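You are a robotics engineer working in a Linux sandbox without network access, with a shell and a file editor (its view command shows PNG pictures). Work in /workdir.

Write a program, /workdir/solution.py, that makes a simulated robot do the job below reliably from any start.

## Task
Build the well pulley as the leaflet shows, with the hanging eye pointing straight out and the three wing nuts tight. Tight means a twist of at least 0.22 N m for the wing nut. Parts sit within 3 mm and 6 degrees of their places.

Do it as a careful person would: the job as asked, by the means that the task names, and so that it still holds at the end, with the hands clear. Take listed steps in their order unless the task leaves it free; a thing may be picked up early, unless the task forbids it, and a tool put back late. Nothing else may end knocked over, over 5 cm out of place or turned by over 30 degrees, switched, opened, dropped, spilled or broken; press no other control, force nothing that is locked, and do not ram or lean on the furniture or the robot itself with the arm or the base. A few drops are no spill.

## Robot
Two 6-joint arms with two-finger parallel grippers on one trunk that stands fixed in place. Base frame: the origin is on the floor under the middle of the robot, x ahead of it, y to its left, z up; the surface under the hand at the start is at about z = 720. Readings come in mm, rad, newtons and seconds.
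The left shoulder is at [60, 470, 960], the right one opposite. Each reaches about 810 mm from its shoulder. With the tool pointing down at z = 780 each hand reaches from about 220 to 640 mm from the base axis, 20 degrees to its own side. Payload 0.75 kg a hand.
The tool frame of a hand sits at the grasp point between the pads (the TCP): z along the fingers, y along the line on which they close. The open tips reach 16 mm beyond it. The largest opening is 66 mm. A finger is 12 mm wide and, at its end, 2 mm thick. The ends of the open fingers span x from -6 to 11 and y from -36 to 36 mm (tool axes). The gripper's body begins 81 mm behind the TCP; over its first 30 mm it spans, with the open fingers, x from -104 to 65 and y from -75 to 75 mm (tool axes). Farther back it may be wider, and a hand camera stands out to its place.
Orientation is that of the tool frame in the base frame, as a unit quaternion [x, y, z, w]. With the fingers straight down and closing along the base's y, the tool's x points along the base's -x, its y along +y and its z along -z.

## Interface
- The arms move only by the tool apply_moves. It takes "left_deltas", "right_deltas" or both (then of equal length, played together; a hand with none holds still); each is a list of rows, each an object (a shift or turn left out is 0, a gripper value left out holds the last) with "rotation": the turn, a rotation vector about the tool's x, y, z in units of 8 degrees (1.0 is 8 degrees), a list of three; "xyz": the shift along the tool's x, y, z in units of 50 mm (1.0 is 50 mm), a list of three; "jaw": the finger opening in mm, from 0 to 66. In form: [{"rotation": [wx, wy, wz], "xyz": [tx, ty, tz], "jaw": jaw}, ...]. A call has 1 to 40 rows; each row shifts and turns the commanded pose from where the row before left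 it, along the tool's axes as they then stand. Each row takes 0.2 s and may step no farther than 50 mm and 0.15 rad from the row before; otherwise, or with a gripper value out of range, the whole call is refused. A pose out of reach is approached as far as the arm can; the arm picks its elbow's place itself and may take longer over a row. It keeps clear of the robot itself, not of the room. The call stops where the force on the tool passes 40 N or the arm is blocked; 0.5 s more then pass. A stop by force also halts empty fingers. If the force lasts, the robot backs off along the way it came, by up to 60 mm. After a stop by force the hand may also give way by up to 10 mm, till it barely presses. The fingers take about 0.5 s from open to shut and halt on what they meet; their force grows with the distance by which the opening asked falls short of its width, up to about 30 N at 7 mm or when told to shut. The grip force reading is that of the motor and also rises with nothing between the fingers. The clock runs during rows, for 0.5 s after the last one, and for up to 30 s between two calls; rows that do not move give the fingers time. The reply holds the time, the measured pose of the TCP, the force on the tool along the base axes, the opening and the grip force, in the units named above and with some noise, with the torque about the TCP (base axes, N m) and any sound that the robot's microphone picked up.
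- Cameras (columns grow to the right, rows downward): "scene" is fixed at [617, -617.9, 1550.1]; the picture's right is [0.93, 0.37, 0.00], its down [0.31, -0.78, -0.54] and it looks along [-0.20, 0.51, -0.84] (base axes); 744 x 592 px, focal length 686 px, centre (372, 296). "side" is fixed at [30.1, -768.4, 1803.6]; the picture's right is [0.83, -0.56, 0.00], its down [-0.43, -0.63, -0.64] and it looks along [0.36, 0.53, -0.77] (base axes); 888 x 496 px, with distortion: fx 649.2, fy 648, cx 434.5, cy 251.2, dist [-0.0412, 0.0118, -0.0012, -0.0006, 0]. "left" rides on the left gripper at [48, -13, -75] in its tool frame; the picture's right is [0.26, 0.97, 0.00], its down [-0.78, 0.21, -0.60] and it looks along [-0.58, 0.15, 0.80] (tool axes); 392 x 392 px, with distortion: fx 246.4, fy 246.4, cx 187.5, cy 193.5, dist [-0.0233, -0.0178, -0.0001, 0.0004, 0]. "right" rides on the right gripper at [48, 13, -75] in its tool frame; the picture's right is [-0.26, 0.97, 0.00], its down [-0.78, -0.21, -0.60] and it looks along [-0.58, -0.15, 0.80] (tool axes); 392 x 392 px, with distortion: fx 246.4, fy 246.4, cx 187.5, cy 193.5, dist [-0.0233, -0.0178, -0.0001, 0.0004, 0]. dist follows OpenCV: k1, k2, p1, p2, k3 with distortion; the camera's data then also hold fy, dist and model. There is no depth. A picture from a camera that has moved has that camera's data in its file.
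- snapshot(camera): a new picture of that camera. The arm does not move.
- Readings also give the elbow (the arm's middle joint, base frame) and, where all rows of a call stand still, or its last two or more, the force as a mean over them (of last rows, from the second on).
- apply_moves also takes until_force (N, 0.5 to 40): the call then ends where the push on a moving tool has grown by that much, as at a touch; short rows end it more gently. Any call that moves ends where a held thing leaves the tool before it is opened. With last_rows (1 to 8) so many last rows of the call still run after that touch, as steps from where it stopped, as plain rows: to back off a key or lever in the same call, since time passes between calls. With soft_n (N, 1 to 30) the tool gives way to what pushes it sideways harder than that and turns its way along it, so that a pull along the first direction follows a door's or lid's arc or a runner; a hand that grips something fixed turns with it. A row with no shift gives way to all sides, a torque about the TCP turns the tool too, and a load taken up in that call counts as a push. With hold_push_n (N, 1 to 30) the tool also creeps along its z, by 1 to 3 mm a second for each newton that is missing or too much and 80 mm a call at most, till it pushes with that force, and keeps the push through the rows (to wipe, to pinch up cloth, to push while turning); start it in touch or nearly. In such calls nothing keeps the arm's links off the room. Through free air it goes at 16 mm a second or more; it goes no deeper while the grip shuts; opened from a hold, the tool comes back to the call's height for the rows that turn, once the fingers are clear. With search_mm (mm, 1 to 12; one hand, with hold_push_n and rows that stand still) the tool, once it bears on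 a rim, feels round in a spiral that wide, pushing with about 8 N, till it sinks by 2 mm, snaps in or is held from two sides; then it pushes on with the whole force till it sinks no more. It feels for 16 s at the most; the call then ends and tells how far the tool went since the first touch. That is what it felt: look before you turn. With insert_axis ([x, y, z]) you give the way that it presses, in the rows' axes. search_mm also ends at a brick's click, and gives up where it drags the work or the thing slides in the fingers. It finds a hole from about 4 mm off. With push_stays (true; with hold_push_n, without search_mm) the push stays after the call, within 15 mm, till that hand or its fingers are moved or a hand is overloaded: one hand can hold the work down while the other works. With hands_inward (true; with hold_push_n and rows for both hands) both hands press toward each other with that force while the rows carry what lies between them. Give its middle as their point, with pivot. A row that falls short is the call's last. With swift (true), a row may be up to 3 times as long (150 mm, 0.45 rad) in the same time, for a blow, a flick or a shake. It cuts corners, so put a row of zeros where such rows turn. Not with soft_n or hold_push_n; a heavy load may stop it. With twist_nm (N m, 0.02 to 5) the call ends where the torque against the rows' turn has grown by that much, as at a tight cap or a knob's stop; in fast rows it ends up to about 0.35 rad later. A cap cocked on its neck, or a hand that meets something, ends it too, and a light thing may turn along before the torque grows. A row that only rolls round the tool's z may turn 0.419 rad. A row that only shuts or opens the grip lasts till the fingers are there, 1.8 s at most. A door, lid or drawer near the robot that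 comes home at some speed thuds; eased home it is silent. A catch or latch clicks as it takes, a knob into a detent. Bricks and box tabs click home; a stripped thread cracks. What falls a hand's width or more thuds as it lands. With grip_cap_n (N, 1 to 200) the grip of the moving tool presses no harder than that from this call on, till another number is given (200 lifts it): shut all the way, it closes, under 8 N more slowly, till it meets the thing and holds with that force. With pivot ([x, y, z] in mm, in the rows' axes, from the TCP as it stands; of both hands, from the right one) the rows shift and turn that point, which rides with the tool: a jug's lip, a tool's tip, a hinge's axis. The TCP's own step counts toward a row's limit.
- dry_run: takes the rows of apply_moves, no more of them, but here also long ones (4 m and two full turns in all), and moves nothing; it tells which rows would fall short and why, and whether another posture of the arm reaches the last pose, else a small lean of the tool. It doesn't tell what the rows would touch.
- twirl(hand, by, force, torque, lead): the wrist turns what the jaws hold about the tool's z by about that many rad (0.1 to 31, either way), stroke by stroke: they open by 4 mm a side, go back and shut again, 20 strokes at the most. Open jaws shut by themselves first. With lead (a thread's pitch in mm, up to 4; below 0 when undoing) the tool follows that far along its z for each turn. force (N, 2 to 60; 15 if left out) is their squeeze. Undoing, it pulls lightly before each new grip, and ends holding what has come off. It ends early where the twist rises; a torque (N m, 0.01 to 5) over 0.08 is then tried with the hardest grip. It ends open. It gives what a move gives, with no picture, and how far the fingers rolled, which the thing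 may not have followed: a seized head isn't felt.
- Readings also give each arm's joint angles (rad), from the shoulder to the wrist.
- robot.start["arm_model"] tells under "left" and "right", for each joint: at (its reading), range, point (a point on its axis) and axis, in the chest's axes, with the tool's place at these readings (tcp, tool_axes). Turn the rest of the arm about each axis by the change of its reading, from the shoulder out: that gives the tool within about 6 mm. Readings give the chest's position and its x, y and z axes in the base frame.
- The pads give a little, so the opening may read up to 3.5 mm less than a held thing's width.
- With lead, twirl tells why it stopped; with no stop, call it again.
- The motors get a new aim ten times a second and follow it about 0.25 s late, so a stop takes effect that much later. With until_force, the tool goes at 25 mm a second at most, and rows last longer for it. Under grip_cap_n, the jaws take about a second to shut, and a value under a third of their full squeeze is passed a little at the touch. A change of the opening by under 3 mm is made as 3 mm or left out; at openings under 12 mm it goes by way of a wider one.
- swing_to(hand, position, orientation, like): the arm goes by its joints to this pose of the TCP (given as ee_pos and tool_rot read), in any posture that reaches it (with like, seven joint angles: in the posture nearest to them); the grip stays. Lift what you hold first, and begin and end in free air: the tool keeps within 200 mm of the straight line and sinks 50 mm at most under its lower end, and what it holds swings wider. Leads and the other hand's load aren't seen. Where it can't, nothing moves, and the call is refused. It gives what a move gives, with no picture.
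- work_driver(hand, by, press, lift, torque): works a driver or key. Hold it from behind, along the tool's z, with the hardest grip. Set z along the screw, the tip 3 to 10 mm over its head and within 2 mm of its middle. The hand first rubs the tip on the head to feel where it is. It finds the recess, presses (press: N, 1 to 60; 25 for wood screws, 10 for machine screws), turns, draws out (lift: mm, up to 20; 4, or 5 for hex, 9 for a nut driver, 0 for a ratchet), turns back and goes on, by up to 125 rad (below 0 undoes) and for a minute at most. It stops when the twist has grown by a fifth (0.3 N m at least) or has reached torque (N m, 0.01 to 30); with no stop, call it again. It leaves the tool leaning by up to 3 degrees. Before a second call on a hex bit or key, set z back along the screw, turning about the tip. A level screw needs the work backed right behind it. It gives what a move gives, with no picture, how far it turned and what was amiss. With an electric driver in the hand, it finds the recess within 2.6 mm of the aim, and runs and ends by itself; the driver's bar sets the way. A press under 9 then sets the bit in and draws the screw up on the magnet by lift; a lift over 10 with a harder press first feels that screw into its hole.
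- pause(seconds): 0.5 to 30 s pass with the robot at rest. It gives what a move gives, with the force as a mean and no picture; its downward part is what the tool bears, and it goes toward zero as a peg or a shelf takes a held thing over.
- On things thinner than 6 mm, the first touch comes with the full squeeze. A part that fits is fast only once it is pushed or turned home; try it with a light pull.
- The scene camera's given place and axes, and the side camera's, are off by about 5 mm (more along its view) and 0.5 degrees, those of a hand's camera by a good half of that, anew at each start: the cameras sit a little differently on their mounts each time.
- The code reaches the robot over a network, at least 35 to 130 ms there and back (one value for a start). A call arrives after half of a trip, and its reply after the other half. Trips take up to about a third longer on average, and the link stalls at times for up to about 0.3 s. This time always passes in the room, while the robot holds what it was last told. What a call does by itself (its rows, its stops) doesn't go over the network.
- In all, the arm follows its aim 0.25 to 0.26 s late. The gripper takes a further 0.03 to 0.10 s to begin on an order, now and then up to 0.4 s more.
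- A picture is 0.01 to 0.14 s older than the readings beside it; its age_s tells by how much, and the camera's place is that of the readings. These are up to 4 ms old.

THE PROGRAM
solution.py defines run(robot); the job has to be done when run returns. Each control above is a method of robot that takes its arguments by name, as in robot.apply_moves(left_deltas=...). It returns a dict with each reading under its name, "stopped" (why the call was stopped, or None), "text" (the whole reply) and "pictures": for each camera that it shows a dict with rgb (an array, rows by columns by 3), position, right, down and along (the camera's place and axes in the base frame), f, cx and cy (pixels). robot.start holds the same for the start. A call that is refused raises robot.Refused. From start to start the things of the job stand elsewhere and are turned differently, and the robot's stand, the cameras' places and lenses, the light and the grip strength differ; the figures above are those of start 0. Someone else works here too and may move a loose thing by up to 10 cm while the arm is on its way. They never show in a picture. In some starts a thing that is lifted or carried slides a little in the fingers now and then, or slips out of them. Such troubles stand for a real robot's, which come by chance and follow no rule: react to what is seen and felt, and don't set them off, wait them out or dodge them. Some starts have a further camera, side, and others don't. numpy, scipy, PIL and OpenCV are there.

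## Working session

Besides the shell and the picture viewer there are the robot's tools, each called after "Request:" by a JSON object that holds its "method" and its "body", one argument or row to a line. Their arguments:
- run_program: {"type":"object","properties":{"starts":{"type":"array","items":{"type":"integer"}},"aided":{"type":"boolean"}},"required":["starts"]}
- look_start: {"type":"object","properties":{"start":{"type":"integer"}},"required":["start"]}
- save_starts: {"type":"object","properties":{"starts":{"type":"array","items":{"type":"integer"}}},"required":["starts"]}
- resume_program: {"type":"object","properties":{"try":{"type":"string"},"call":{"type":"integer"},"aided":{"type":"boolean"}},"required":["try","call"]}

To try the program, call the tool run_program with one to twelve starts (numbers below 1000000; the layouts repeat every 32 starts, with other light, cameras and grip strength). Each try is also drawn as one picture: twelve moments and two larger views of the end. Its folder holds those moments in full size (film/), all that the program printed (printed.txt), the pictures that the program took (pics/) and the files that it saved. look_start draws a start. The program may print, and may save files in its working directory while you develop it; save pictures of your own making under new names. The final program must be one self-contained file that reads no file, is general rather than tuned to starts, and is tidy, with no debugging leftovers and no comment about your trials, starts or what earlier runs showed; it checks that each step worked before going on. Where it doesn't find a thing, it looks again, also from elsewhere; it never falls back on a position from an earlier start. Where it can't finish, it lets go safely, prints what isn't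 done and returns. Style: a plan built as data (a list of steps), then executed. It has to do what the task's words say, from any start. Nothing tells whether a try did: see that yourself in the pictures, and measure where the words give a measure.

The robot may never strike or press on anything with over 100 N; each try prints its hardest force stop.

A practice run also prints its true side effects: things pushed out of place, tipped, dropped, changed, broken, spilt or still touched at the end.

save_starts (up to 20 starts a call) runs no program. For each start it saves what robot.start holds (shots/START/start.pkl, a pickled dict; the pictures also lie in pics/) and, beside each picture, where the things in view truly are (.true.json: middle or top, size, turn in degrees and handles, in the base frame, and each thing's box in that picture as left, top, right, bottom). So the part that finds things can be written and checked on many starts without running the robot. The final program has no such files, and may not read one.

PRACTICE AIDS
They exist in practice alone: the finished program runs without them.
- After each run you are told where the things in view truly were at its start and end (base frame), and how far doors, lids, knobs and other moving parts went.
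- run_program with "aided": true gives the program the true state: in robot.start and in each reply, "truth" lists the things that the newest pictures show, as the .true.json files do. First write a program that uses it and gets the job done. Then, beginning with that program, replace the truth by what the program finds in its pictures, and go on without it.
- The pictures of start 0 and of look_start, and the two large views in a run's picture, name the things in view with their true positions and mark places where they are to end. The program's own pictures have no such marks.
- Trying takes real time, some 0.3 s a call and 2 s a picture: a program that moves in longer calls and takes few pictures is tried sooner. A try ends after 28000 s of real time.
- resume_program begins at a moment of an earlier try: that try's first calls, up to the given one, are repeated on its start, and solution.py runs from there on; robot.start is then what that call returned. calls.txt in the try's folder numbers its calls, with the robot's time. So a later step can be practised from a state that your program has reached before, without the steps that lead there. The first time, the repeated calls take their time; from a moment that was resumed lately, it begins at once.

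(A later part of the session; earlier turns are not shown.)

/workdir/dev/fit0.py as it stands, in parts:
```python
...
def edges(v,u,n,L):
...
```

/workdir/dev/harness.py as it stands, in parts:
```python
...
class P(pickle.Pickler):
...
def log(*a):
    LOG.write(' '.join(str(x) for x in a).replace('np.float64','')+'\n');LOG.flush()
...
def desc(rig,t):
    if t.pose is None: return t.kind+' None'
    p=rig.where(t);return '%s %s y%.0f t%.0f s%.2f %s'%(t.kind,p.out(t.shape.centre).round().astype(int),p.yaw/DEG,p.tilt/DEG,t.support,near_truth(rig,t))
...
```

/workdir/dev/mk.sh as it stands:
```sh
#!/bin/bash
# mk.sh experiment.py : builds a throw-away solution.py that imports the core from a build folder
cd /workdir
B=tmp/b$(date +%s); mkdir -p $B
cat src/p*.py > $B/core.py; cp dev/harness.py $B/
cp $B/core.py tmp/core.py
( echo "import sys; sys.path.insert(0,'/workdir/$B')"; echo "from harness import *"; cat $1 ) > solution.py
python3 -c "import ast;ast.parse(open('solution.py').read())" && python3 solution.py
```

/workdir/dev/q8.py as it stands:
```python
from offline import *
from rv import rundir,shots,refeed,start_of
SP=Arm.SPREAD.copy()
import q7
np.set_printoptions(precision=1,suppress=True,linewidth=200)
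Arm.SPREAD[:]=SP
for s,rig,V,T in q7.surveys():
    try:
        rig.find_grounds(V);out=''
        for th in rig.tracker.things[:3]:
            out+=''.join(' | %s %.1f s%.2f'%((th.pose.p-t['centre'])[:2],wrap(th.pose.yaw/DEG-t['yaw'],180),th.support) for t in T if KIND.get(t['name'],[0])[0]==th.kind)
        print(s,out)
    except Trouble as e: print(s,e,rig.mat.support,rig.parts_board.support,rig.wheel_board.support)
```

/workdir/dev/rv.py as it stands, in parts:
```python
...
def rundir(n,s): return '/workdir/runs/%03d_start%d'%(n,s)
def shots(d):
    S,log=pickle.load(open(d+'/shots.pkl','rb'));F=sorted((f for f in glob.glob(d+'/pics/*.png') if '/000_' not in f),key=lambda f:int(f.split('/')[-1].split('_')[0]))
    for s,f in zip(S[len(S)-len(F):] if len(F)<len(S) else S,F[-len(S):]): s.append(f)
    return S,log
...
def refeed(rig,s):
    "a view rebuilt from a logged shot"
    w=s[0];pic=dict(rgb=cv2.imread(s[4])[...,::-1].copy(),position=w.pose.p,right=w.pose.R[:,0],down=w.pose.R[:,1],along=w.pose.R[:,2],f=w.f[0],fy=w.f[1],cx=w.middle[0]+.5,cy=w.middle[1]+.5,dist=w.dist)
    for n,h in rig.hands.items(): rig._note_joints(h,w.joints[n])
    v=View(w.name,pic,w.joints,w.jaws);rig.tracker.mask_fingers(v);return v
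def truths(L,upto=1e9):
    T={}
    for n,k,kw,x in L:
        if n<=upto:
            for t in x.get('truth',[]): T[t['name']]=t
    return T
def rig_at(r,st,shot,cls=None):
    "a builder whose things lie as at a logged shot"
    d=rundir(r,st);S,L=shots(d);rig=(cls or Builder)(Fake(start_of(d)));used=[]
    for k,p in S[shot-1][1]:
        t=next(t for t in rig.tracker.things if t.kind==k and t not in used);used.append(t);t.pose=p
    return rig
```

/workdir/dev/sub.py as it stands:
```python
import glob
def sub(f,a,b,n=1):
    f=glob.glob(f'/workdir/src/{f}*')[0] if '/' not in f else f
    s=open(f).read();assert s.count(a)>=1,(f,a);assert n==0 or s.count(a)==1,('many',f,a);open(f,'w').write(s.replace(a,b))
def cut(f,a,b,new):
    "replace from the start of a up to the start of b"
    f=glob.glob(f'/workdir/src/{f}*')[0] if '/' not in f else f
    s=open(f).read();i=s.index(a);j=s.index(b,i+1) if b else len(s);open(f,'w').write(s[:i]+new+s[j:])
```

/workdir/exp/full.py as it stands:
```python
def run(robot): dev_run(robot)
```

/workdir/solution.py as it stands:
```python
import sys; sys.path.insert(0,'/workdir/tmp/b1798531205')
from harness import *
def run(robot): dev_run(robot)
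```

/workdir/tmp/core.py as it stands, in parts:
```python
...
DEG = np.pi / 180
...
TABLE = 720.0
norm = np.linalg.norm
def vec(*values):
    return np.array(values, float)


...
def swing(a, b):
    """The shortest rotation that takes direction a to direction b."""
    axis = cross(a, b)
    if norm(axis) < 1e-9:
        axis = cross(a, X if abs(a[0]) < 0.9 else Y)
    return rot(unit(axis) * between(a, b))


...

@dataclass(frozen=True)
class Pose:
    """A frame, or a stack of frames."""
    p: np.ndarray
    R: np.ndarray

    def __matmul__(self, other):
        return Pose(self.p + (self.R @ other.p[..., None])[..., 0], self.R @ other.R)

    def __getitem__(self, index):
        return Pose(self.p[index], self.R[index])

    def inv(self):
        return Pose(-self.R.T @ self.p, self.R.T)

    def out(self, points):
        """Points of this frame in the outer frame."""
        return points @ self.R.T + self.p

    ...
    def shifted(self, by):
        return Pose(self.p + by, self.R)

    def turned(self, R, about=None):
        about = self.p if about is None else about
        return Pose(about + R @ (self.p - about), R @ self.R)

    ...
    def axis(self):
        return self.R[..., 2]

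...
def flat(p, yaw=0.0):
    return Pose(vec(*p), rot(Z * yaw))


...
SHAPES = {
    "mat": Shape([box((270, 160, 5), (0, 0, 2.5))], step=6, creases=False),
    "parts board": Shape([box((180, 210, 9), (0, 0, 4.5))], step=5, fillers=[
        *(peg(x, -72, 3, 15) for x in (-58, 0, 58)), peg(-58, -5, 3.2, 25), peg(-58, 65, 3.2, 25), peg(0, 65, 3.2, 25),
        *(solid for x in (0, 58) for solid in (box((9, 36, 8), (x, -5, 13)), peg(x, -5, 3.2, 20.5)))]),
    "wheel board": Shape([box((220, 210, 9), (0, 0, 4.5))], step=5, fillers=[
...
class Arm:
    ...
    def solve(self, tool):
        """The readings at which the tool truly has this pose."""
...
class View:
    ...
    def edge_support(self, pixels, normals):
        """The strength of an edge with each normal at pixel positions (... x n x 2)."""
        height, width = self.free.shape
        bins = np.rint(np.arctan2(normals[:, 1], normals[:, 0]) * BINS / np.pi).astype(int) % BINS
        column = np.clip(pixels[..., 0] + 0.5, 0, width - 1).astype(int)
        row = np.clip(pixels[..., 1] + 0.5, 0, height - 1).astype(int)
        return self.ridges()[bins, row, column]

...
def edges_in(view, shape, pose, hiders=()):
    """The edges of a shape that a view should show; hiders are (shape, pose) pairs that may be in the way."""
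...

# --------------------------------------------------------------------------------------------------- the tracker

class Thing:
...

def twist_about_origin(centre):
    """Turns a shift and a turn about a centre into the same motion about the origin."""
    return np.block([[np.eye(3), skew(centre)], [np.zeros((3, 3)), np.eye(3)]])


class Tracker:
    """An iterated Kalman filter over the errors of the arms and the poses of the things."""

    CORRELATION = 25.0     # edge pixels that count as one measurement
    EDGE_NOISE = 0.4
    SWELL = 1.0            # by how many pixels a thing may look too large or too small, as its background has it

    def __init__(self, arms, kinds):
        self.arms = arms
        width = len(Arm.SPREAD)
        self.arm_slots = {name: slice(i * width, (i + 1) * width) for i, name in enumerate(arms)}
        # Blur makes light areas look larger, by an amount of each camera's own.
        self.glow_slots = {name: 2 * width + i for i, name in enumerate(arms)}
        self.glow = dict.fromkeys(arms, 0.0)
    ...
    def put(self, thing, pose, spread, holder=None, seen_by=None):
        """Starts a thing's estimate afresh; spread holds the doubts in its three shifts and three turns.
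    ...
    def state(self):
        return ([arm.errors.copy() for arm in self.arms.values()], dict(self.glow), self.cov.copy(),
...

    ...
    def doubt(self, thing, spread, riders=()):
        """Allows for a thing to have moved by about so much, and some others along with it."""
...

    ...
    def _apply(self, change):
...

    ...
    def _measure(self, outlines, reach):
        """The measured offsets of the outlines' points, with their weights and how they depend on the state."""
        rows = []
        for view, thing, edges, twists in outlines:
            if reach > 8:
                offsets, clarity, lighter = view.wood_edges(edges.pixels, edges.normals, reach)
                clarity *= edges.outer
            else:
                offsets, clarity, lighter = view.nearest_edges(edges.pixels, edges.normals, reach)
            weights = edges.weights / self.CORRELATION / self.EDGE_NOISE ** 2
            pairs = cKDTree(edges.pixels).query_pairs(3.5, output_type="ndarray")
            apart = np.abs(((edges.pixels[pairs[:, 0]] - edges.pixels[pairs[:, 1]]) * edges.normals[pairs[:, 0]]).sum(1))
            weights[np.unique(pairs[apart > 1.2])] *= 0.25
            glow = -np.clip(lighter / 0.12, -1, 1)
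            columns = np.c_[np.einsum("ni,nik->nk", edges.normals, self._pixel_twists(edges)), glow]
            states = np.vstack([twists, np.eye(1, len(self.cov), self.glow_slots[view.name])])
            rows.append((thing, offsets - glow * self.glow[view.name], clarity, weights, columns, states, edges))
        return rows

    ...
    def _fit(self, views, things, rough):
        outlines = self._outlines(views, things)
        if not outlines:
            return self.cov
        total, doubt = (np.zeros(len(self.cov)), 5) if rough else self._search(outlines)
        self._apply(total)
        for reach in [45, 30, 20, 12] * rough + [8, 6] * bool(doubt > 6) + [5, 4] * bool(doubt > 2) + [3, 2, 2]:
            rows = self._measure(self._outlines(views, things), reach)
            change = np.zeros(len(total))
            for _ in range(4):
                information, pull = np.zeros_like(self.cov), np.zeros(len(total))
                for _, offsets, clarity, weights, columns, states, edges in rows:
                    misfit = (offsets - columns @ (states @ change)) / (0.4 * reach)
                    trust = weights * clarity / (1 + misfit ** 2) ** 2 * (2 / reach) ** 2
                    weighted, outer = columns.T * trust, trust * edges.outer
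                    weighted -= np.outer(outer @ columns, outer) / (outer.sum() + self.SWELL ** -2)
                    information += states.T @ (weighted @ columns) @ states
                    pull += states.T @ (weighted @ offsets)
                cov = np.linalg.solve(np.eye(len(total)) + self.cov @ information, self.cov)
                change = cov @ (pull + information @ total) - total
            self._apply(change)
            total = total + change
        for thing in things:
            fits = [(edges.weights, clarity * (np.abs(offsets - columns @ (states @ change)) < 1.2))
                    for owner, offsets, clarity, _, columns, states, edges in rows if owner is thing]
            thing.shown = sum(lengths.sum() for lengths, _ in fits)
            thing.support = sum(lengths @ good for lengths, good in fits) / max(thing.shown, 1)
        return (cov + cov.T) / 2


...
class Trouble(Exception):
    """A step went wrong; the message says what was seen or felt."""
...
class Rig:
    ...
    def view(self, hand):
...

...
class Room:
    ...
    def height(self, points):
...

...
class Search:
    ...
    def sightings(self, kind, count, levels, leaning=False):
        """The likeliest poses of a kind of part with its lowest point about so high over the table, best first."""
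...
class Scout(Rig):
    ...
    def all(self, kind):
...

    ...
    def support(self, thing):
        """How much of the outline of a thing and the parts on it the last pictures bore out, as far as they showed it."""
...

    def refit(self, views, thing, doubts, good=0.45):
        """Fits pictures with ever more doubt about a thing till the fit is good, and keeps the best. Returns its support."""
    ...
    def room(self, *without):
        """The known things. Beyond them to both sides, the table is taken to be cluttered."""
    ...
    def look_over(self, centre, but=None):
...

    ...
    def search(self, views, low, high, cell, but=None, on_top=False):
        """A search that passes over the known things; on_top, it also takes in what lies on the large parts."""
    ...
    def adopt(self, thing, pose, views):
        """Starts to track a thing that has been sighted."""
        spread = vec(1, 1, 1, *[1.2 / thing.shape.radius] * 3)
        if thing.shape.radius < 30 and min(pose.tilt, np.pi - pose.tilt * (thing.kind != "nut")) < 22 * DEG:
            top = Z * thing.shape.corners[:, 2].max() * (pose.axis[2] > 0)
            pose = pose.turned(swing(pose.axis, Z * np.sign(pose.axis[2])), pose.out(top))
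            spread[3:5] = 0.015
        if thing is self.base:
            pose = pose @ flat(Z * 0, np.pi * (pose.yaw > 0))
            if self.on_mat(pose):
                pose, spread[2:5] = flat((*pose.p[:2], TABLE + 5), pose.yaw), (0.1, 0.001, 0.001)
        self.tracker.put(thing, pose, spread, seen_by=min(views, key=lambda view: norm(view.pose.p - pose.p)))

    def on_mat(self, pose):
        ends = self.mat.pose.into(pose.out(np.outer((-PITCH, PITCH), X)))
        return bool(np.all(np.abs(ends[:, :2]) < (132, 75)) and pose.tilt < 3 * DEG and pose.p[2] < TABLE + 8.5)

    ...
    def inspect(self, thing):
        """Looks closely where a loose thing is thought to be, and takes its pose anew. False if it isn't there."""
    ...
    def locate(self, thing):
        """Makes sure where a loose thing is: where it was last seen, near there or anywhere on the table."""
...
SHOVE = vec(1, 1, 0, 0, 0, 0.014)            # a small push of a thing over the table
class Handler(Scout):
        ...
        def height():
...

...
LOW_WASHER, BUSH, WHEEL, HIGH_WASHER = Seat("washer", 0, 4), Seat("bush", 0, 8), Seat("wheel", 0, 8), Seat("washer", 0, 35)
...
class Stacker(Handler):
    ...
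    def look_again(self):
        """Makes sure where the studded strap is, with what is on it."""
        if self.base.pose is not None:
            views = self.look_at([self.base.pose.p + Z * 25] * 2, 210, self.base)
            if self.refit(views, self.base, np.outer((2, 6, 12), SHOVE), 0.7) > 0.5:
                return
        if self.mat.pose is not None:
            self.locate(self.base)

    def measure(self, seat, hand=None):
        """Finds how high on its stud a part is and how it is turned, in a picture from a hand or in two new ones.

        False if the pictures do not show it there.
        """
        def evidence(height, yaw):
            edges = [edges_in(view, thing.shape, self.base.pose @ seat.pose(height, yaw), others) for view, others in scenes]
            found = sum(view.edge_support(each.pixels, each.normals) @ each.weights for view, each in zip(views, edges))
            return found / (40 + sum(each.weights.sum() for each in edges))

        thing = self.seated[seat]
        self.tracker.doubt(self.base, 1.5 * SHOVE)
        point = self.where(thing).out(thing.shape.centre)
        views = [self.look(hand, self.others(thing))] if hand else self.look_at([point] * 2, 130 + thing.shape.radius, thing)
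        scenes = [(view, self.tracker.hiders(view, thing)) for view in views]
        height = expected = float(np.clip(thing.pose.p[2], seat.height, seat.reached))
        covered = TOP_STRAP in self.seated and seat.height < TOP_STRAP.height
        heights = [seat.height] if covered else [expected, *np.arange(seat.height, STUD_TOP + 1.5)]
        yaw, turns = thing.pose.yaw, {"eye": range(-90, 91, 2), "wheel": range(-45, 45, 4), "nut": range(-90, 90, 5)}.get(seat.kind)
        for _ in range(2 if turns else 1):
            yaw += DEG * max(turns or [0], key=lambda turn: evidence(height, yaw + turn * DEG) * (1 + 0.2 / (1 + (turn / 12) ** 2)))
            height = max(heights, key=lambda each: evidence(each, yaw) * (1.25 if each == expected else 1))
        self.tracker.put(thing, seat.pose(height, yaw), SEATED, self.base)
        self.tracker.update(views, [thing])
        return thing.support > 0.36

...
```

View /workdir/tmp/a.png

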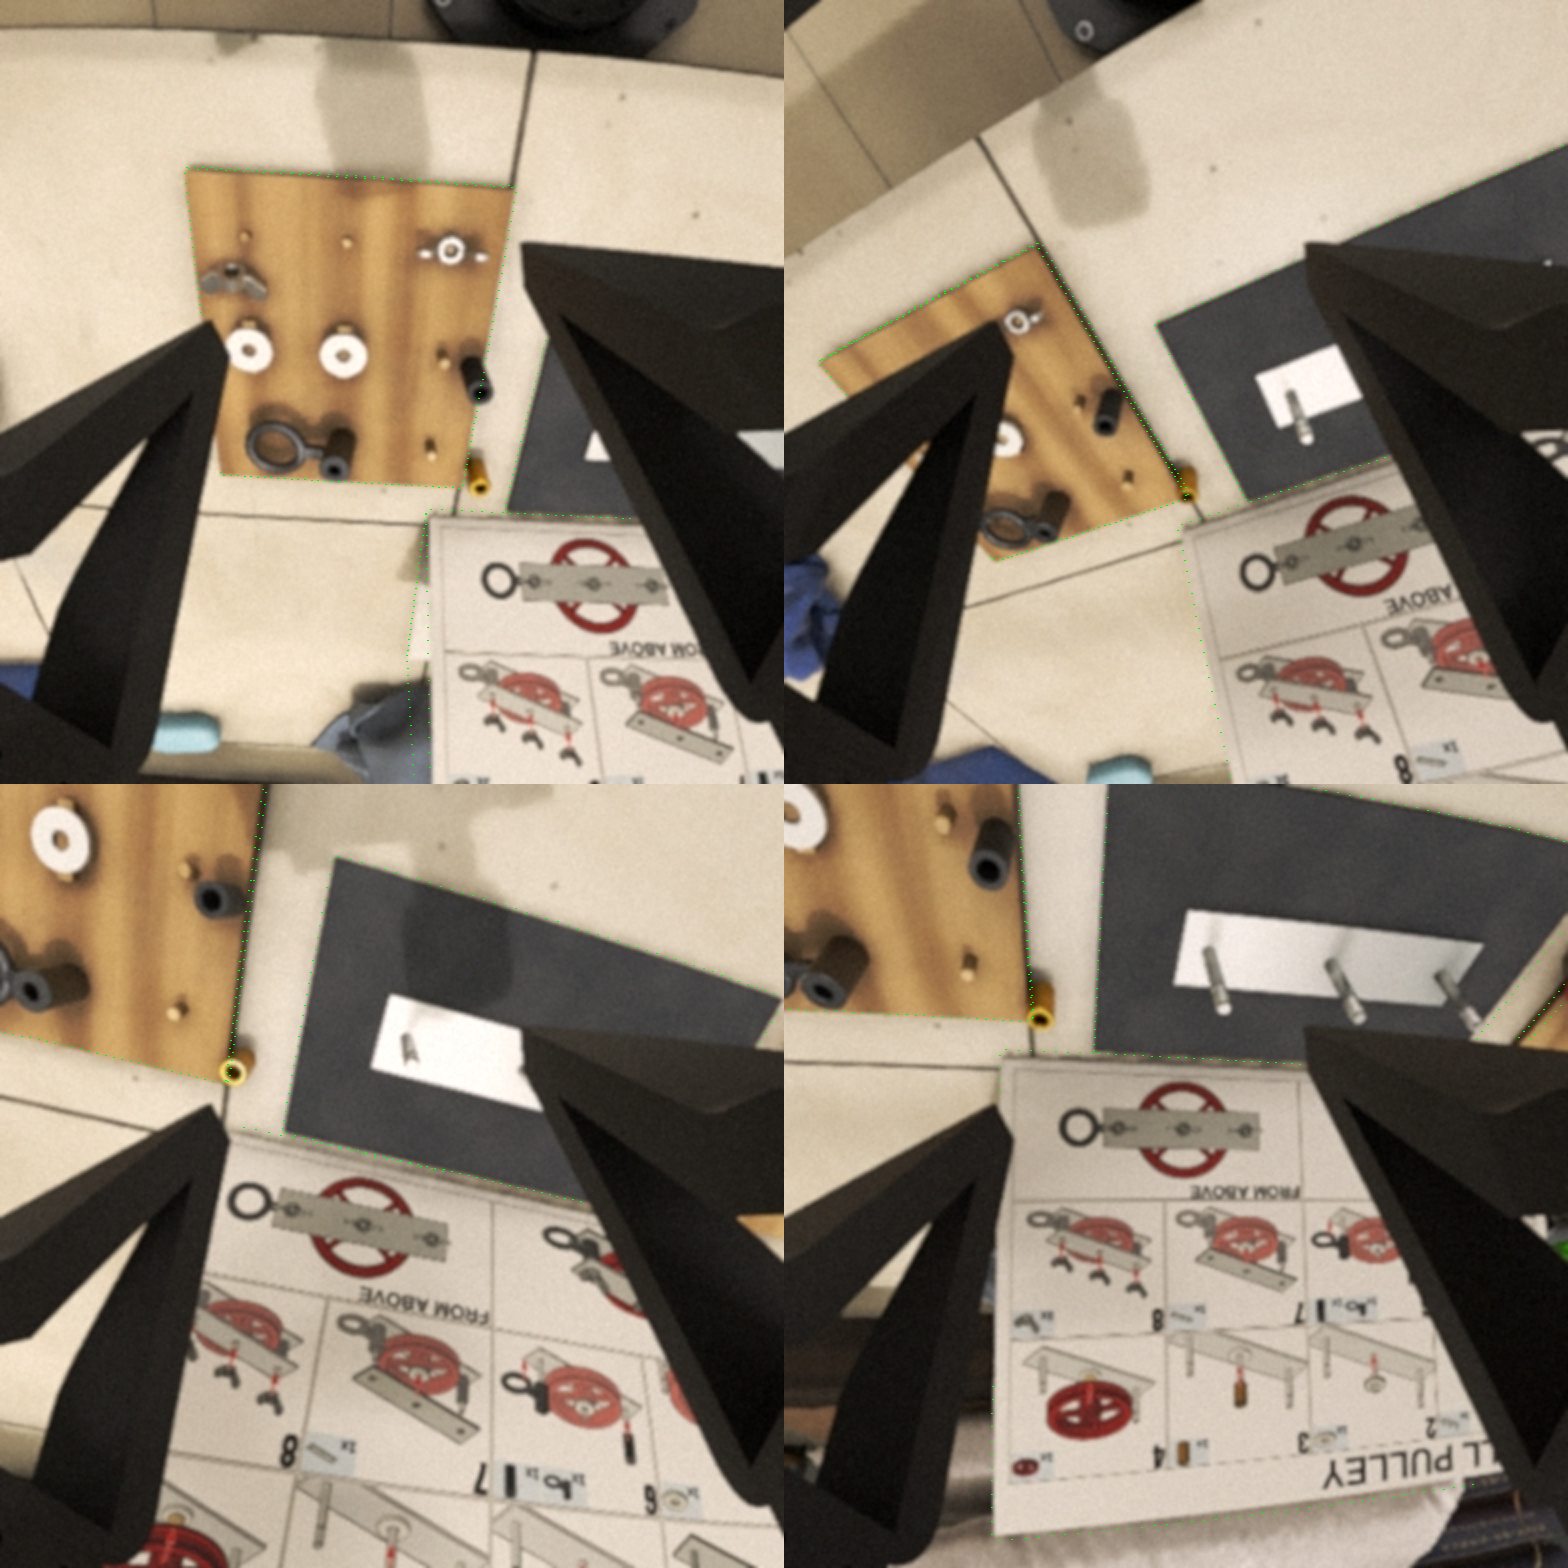

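```bash
cd /workdir/dev; python3 - <<'E'
from sub import *
cut('p3','''            change = np.zeros(len(total))
            for _ in range(4):''',None,'''            change, misses = np.zeros(len(total)), [row.offsets for row in rows]
            for _ in range(4):
                information, pull, swells = np.zeros_like(self.cov), np.zeros(len(total)), []
                for row, miss in zip(rows, misses):
                    trust = row.weights * row.clarity / (1 + (miss / (0.4 * reach)) ** 2) ** 2 * (2 / reach) ** 2
                    outer = trust * row.edges.outer
                    swells.append(outer / (outer.sum() + self.SWELL ** -2))
                    weighted = row.columns.T * trust - np.outer(outer @ row.columns, swells[-1])
                    information += row.states.T @ (weighted @ row.columns) @ row.states
                    pull += row.states.T @ (weighted @ row.offsets)
                cov = np.linalg.solve(np.eye(len(total)) + self.cov @ information, self.cov)
                change = cov @ (pull + information @ total) - total
                misses = [row.offsets - row.columns @ (row.states @ change) for row in rows]
                misses = [miss - row.edges.outer * (swell @ miss) for row, miss, swell in zip(rows, misses, swells)]
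            self._apply(change)
            total = total + change
        for thing in things:
            fits = [(row.edges.weights, row.clarity * (np.abs(miss) < 1.2)) for row, miss in zip(rows, misses) if row.thing is thing]
            thing.shown = sum(lengths.sum() for lengths, _ in fits)
            thing.support = sum(lengths @ good for lengths, good in fits) / max(thing.shown, 1)
        return (cov + cov.T) / 2
''')
sub('p3','rows.append((thing, offsets - glow * self.glow[view.name], clarity, weights, columns, states, edges))','rows.append(Misfit(thing, edges, offsets - glow * self.glow[view.name], clarity, weights, columns, states))')
sub('p3','''def twist_about_origin(centre):''','''@dataclass
class Misfit:
    """How far the edges of a thing lie off in a picture; columns @ states is how that changes with the filter's state."""
    thing: Thing
    edges: Edges
    offsets: np.ndarray
    clarity: np.ndarray
    weights: np.ndarray
    columns: np.ndarray
    states: np.ndarray


def twist_about_origin(centre):''')
sub('p3','''        """The measured offsets of the outlines' points, with their weights and how they depend on the state."""
''','''        """The misfits of outlines against the edges within so many pixels of them."""
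''')
sub('p3','SWELL = 1.0 ','SWELL = 0.8 ')
E
cat ../src/p*.py > ../tmp/core.py; python3 q8.py
```

```text
2  | [-0.2  1.8] -0.1 s0.99 | [-0.8  1.8] -0.1 s0.88 | [-0.4  1.4] 0.0 s0.96
3  | [-1.2  2.3] -0.1 s1.00 | [-1.2  1.8] 0.2 s0.94 | [-2.6  0.6] 0.1 s0.96
9  | [0.  0.3] -0.1 s0.99 | [ 0.3 -0.2] 0.0 s0.96 | [-0.1  0.1] -0.4 s0.99
28  | [0.5 0.8] 0.3 s1.00 | [0.8 0.8] 0.0 s0.93 | [-0.5  1.9] -0.4 s0.91
20  | [-0.2 -1.9] -0.1 s0.81 | [-1.1 -2. ] 0.3 s0.96 | [-0.1 -2. ] -0.4 s0.97
12  | [ 0.5 -0.3] 0.0 s0.86 | [-0.5  0.3] -0.1 s0.90 | [0.2 0.3] 0.2 s0.85
6  | [-1.2 -0.8] -0.3 s0.97 | [-0.8  0. ] -0.1 s0.95 | [-0.8 -0.5] -0.2 s0.95
17  | [-0.2  0.2] 0.2 s0.99 | [ 0.5 -0.1] 0.2 s0.91 | [-0.9 -1.3] -0.1 s0.98
5  | [1.1 2.7] 0.1 s1.00 | [1.7 2.6] 0.3 s0.92 | [0.9 1.7] 0.0 s0.99
7  | [ 1.1 -1.1] 0.4 s1.00 | [ 0.3 -0.4] 0.2 s0.92 | [-0.2 -0.2] 0.5 s0.98
21  | [-1.2  0.4] 0.1 s0.99 | [-1.8  1.4] 0.2 s0.96 | [-2.   0.2] 0.6 s0.90
4  | [ 0.2 -0.3] -0.3 s1.00 | [-0.7 -0.4] 0.1 s0.95 | [ 0.  -1.6] 0.1 s0.99
53  | [-1.2  2.8] 0.1 s0.99 | [-1.7  3.4] 0.1 s0.94 | [-2.   1.5] 0.5 s0.92
68  | [-0.1  1. ] -0.2 s0.95 | [-0.4  0.8] 0.1 s0.96 | [-0.7 -1.5] 0.1 s0.99
35  | [-0.9  2.5] -0.2 s0.99 | [-0.8  2.5] 0.1 s0.98 | [-1.8  0.4] 0.1 s0.99
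44  | [-0.2 -0.4] -0.0 s0.87 | [-0.4 -0.5] -0.1 s0.91 | [-0.4 -0. ] 0.1 s0.79
52  | [-0.4 -1. ] -0.1 s0.83 | [-0.9 -1.2] 0.2 s0.92 | [-0.8 -1.6] -0.4 s0.93
34  | [ 0.1 -0.1] -0.3 s0.99 | [-1.5 -0.1] -0.4 s0.87 | [0.5 0.6] -0.1 s0.92
38  | [-1.2  0. ] -0.2 s0.99 | [-0.4  0.5] 0.0 s0.95 | [-1.2 -0.3] -0.1 s0.92
49  | [-0.2 -1.1] 0.0 s0.99 | [-0.3 -1.1] 0.1 s0.92 | [ 0.2 -2.3] -0.2 s0.95
```

```bash
cd /workdir/dev; python3 - <<'E'
from sub import *
sub('p3','''# --------------------------------------------------------------------------------------------------- the tracker
''','''def edge_share(scenes, shape, pose):
    """How much of a shape's outline lies on edges in some (view, hiders) pairs."""
    outlines = [(view, edges_in(view, shape, pose, hiders)) for view, hiders in scenes]
    found = sum(view.edge_support(edges.pixels, edges.normals) @ edges.weights for view, edges in outlines)
    return found / (40 + sum(edges.weights.sum() for _, edges in outlines))


# --------------------------------------------------------------------------------------------------- the tracker
''')
cut('p9a','''            edges = [edges_in(view, thing.shape''','''        thing = self.seated[seat]
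        self.tracker.doubt(self.base, 1.5''','''            return edge_share(scenes, thing.shape, self.base.pose @ seat.pose(height, yaw))

''')
sub('p9a','''        if self.mat.pose is not None:
            self.locate(self.base)
''','''        if WHEEL in self.seated:
            self.find_by_wheel()
        elif self.mat.pose is not None:
            self.locate(self.base)

    def find_by_wheel(self):
        """Finds the studded strap under the wheel, and how it is turned about that."""
        last = self.base.pose
        views = self.look_over(last.p, self.base)
        wheel = self.search(views, last.p - 130, last.p + 130, 1.5, self.base).sightings("wheel", 3, [5 + WHEEL.height])[0]
        place = np.r_[wheel.pose.out(SHAPES["wheel"].centre)[:2], last.p[2]]
        scenes = [(view, [(SHAPES["wheel"], wheel.pose)]) for view in views]
        pose = max((flat(place, last.yaw + turn * DEG) for turn in range(-70, 71, 2)),
                   key=lambda each: edge_share(scenes, self.base.shape, each))
        self.tracker.put(self.base, pose, (1, 1, 1, 0.01, 0.01, 0.02), seen_by=views[-1])
        if self.refit(views[-2:], self.base, np.outer((1, 4), SHOVE), 0.7) < 0.5:
            self.base.pose = last
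            raise Trouble("the pulley is nowhere to be seen")
''')
E
cat ../src/p*.py > ../tmp/core.py
cat > t.py <<'E'
from rv import *
# replay of the sleeve inspections and of the search by the wheel, with the logged camera poses
def fixed(rig,S,idx):
    T=rig.tracker;views=[refeed(rig,S[i-1]) for i in idx];P={id(v):S[i-1][0].pose for v,i in zip(views,idx)}
    for v in views: v.pose=P[id(v)]
    T.cov*=0;old=T.aim
    def aim(v): t=old(v);v.pose=P[id(v)];return t
    T.aim=aim;return views
d=rundir(23,44);S,L=shots(d)
for idx,c in (((87,88),(557,-4,729)),((111,112),(575,-25,729)),((113,114,115),(570,-20,727))):
    rig=rig_at(23,44,86);th=rig.all('sleeve')[0];V=fixed(rig,S,idx);th.pose=flat(c)
    rig.look_at=lambda *a,V=V:V
    print(rig.inspect(th),desc(rig,th))
for l in open(rundir(23,68)+'/log.txt'):
    if 'look_over' in l or 'TROUBLE' in l: print(l.strip()[:100])
E
python3 t.py | head -12
```

```text
True sleeve [556  -7 743] y-1 t0 s0.81 
True sleeve [574 -26 748] y3 t0 s0.77 
True sleeve [574 -25 742] y5 t0 s0.84 
[26|12]  look_over
[382|77] TROUBLE  the washer is not seen on its seat t637 cpu55
[398|84]  look_over
[515|138] TROUBLE  the studded strap is nowhere to be seen t1055 cpu135
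[515|138]  look_over
[632|192] TROUBLE  the studded strap is nowhere to be seen t1430 cpu212
[632|192]  look_over
[759|251] TROUBLE  the studded strap is nowhere to be seen t1822 cpu283
[759|251]  look_over
```

```bash
cd /workdir/dev; python3 - <<'E'
from sub import *
cut('p7','''        """Starts to track a thing that has been sighted."""''','''    def on_mat''','''        """Starts to track a thing that has been sighted. A small one that seems about to stand on the ground does so."""
        spread, view = vec(1, 1, 1, *[1.2 / thing.shape.radius] * 3), min(views, key=lambda view: norm(view.pose.p - pose.p))
        if thing.shape.radius < 30 and min(pose.tilt, np.pi - pose.tilt * (thing.kind != "nut")) < 22 * DEG:
            top = pose.out(Z * thing.shape.corners[:, 2].max() * (pose.axis[2] > 0))
            pose, spread[3:5] = pose.turned(swing(pose.axis, Z * np.sign(pose.axis[2])), top), 0.015
            corners = pose.out(thing.shape.corners)
            foot = corners[corners[:, 2] < corners[:, 2].min() + 1]
            rise = min(self.room(thing).height(foot) - foot[:, 2], key=abs)
            if abs(rise) < 6:
                pose, spread[2] = pose.shifted((top - view.pose.p) * rise / (top - view.pose.p)[2]), 0.3
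        if thing is self.base:
            pose = pose @ flat(Z * 0, np.pi * (pose.yaw > 0))
            if self.on_mat(pose):
                pose, spread[2:5] = flat((*pose.p[:2], TABLE + 5), pose.yaw), (0.1, 0.001, 0.001)
        self.tracker.put(thing, pose, spread, seen_by=view)

''')
E
cat ../src/p*.py > ../tmp/core.py
sed -i '/^for l in open/,$d' t.py; cat >> t.py <<'E'
d=rundir(23,68);S,L=shots(d)
rig=rig_at(23,68,70);T=rig.tracker
for seat,k in ((LOW_WASHER,'washer'),(BUSH,'bush'),(WHEEL,'wheel')):
    t=min(rig.all(k),key=lambda t:norm(t.pose.p-rig.base.pose.p));t.pose=rig.base.pose.inv()@t.pose;t.holder=rig.base;rig.seated[seat]=t
V=fixed(rig,S,range(85,90));rig.look_over=lambda *a:V
print(rig.base.pose.p,rig.base.pose.yaw/DEG)
try: rig.find_by_wheel()
except Trouble as e: print(e)
print(rig.base.pose.p,rig.base.pose.yaw/DEG,rig.support(rig.base),[(t['centre'],t['yaw'],t['tilt']) for t in truths(L,420).values() if 'studded' in t['name']])
E
python3 t.py
```

```text
True sleeve [556  -7 742] y-1 t0 s0.83 
True sleeve [574 -26 748] y3 t0 s0.77 
True sleeve [574 -25 742] y5 t0 s0.83 
[506.1 -40.4 724.4] -90.93881313528975
[ 428.6 -104.4  721.9] -94.17438024043817 0.7252200972391485 [([424.0, -100.0, 748.0], -94.0, 0)]
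```

```bash
cd /workdir/dev; python3 - <<'E'
from sub import *
sub('p7','if abs(rise) < 6:','if abs(rise) < 8:')
E
cd /workdir; python3 -m pyflakes --version 2>/dev/null; dev/mk.sh dev/exp/full.py 2>/dev/null || dev/mk.sh exp/full.py; cat solution.py
```

```text
import sys; sys.path.insert(0,'/workdir/tmp/b1798536800')
from harness import *
```

```bash
cd /workdir; ls exp/full.py dev/exp/full.py; dev/mk.sh exp/full.py; cat solution.py
```

```text
exp/full.py
import sys; sys.path.insert(0,'/workdir/tmp/b1798536807')
from harness import *
def run(robot): dev_run(robot)ls: cannot access 'dev/exp/full.py': No such file or directory
```

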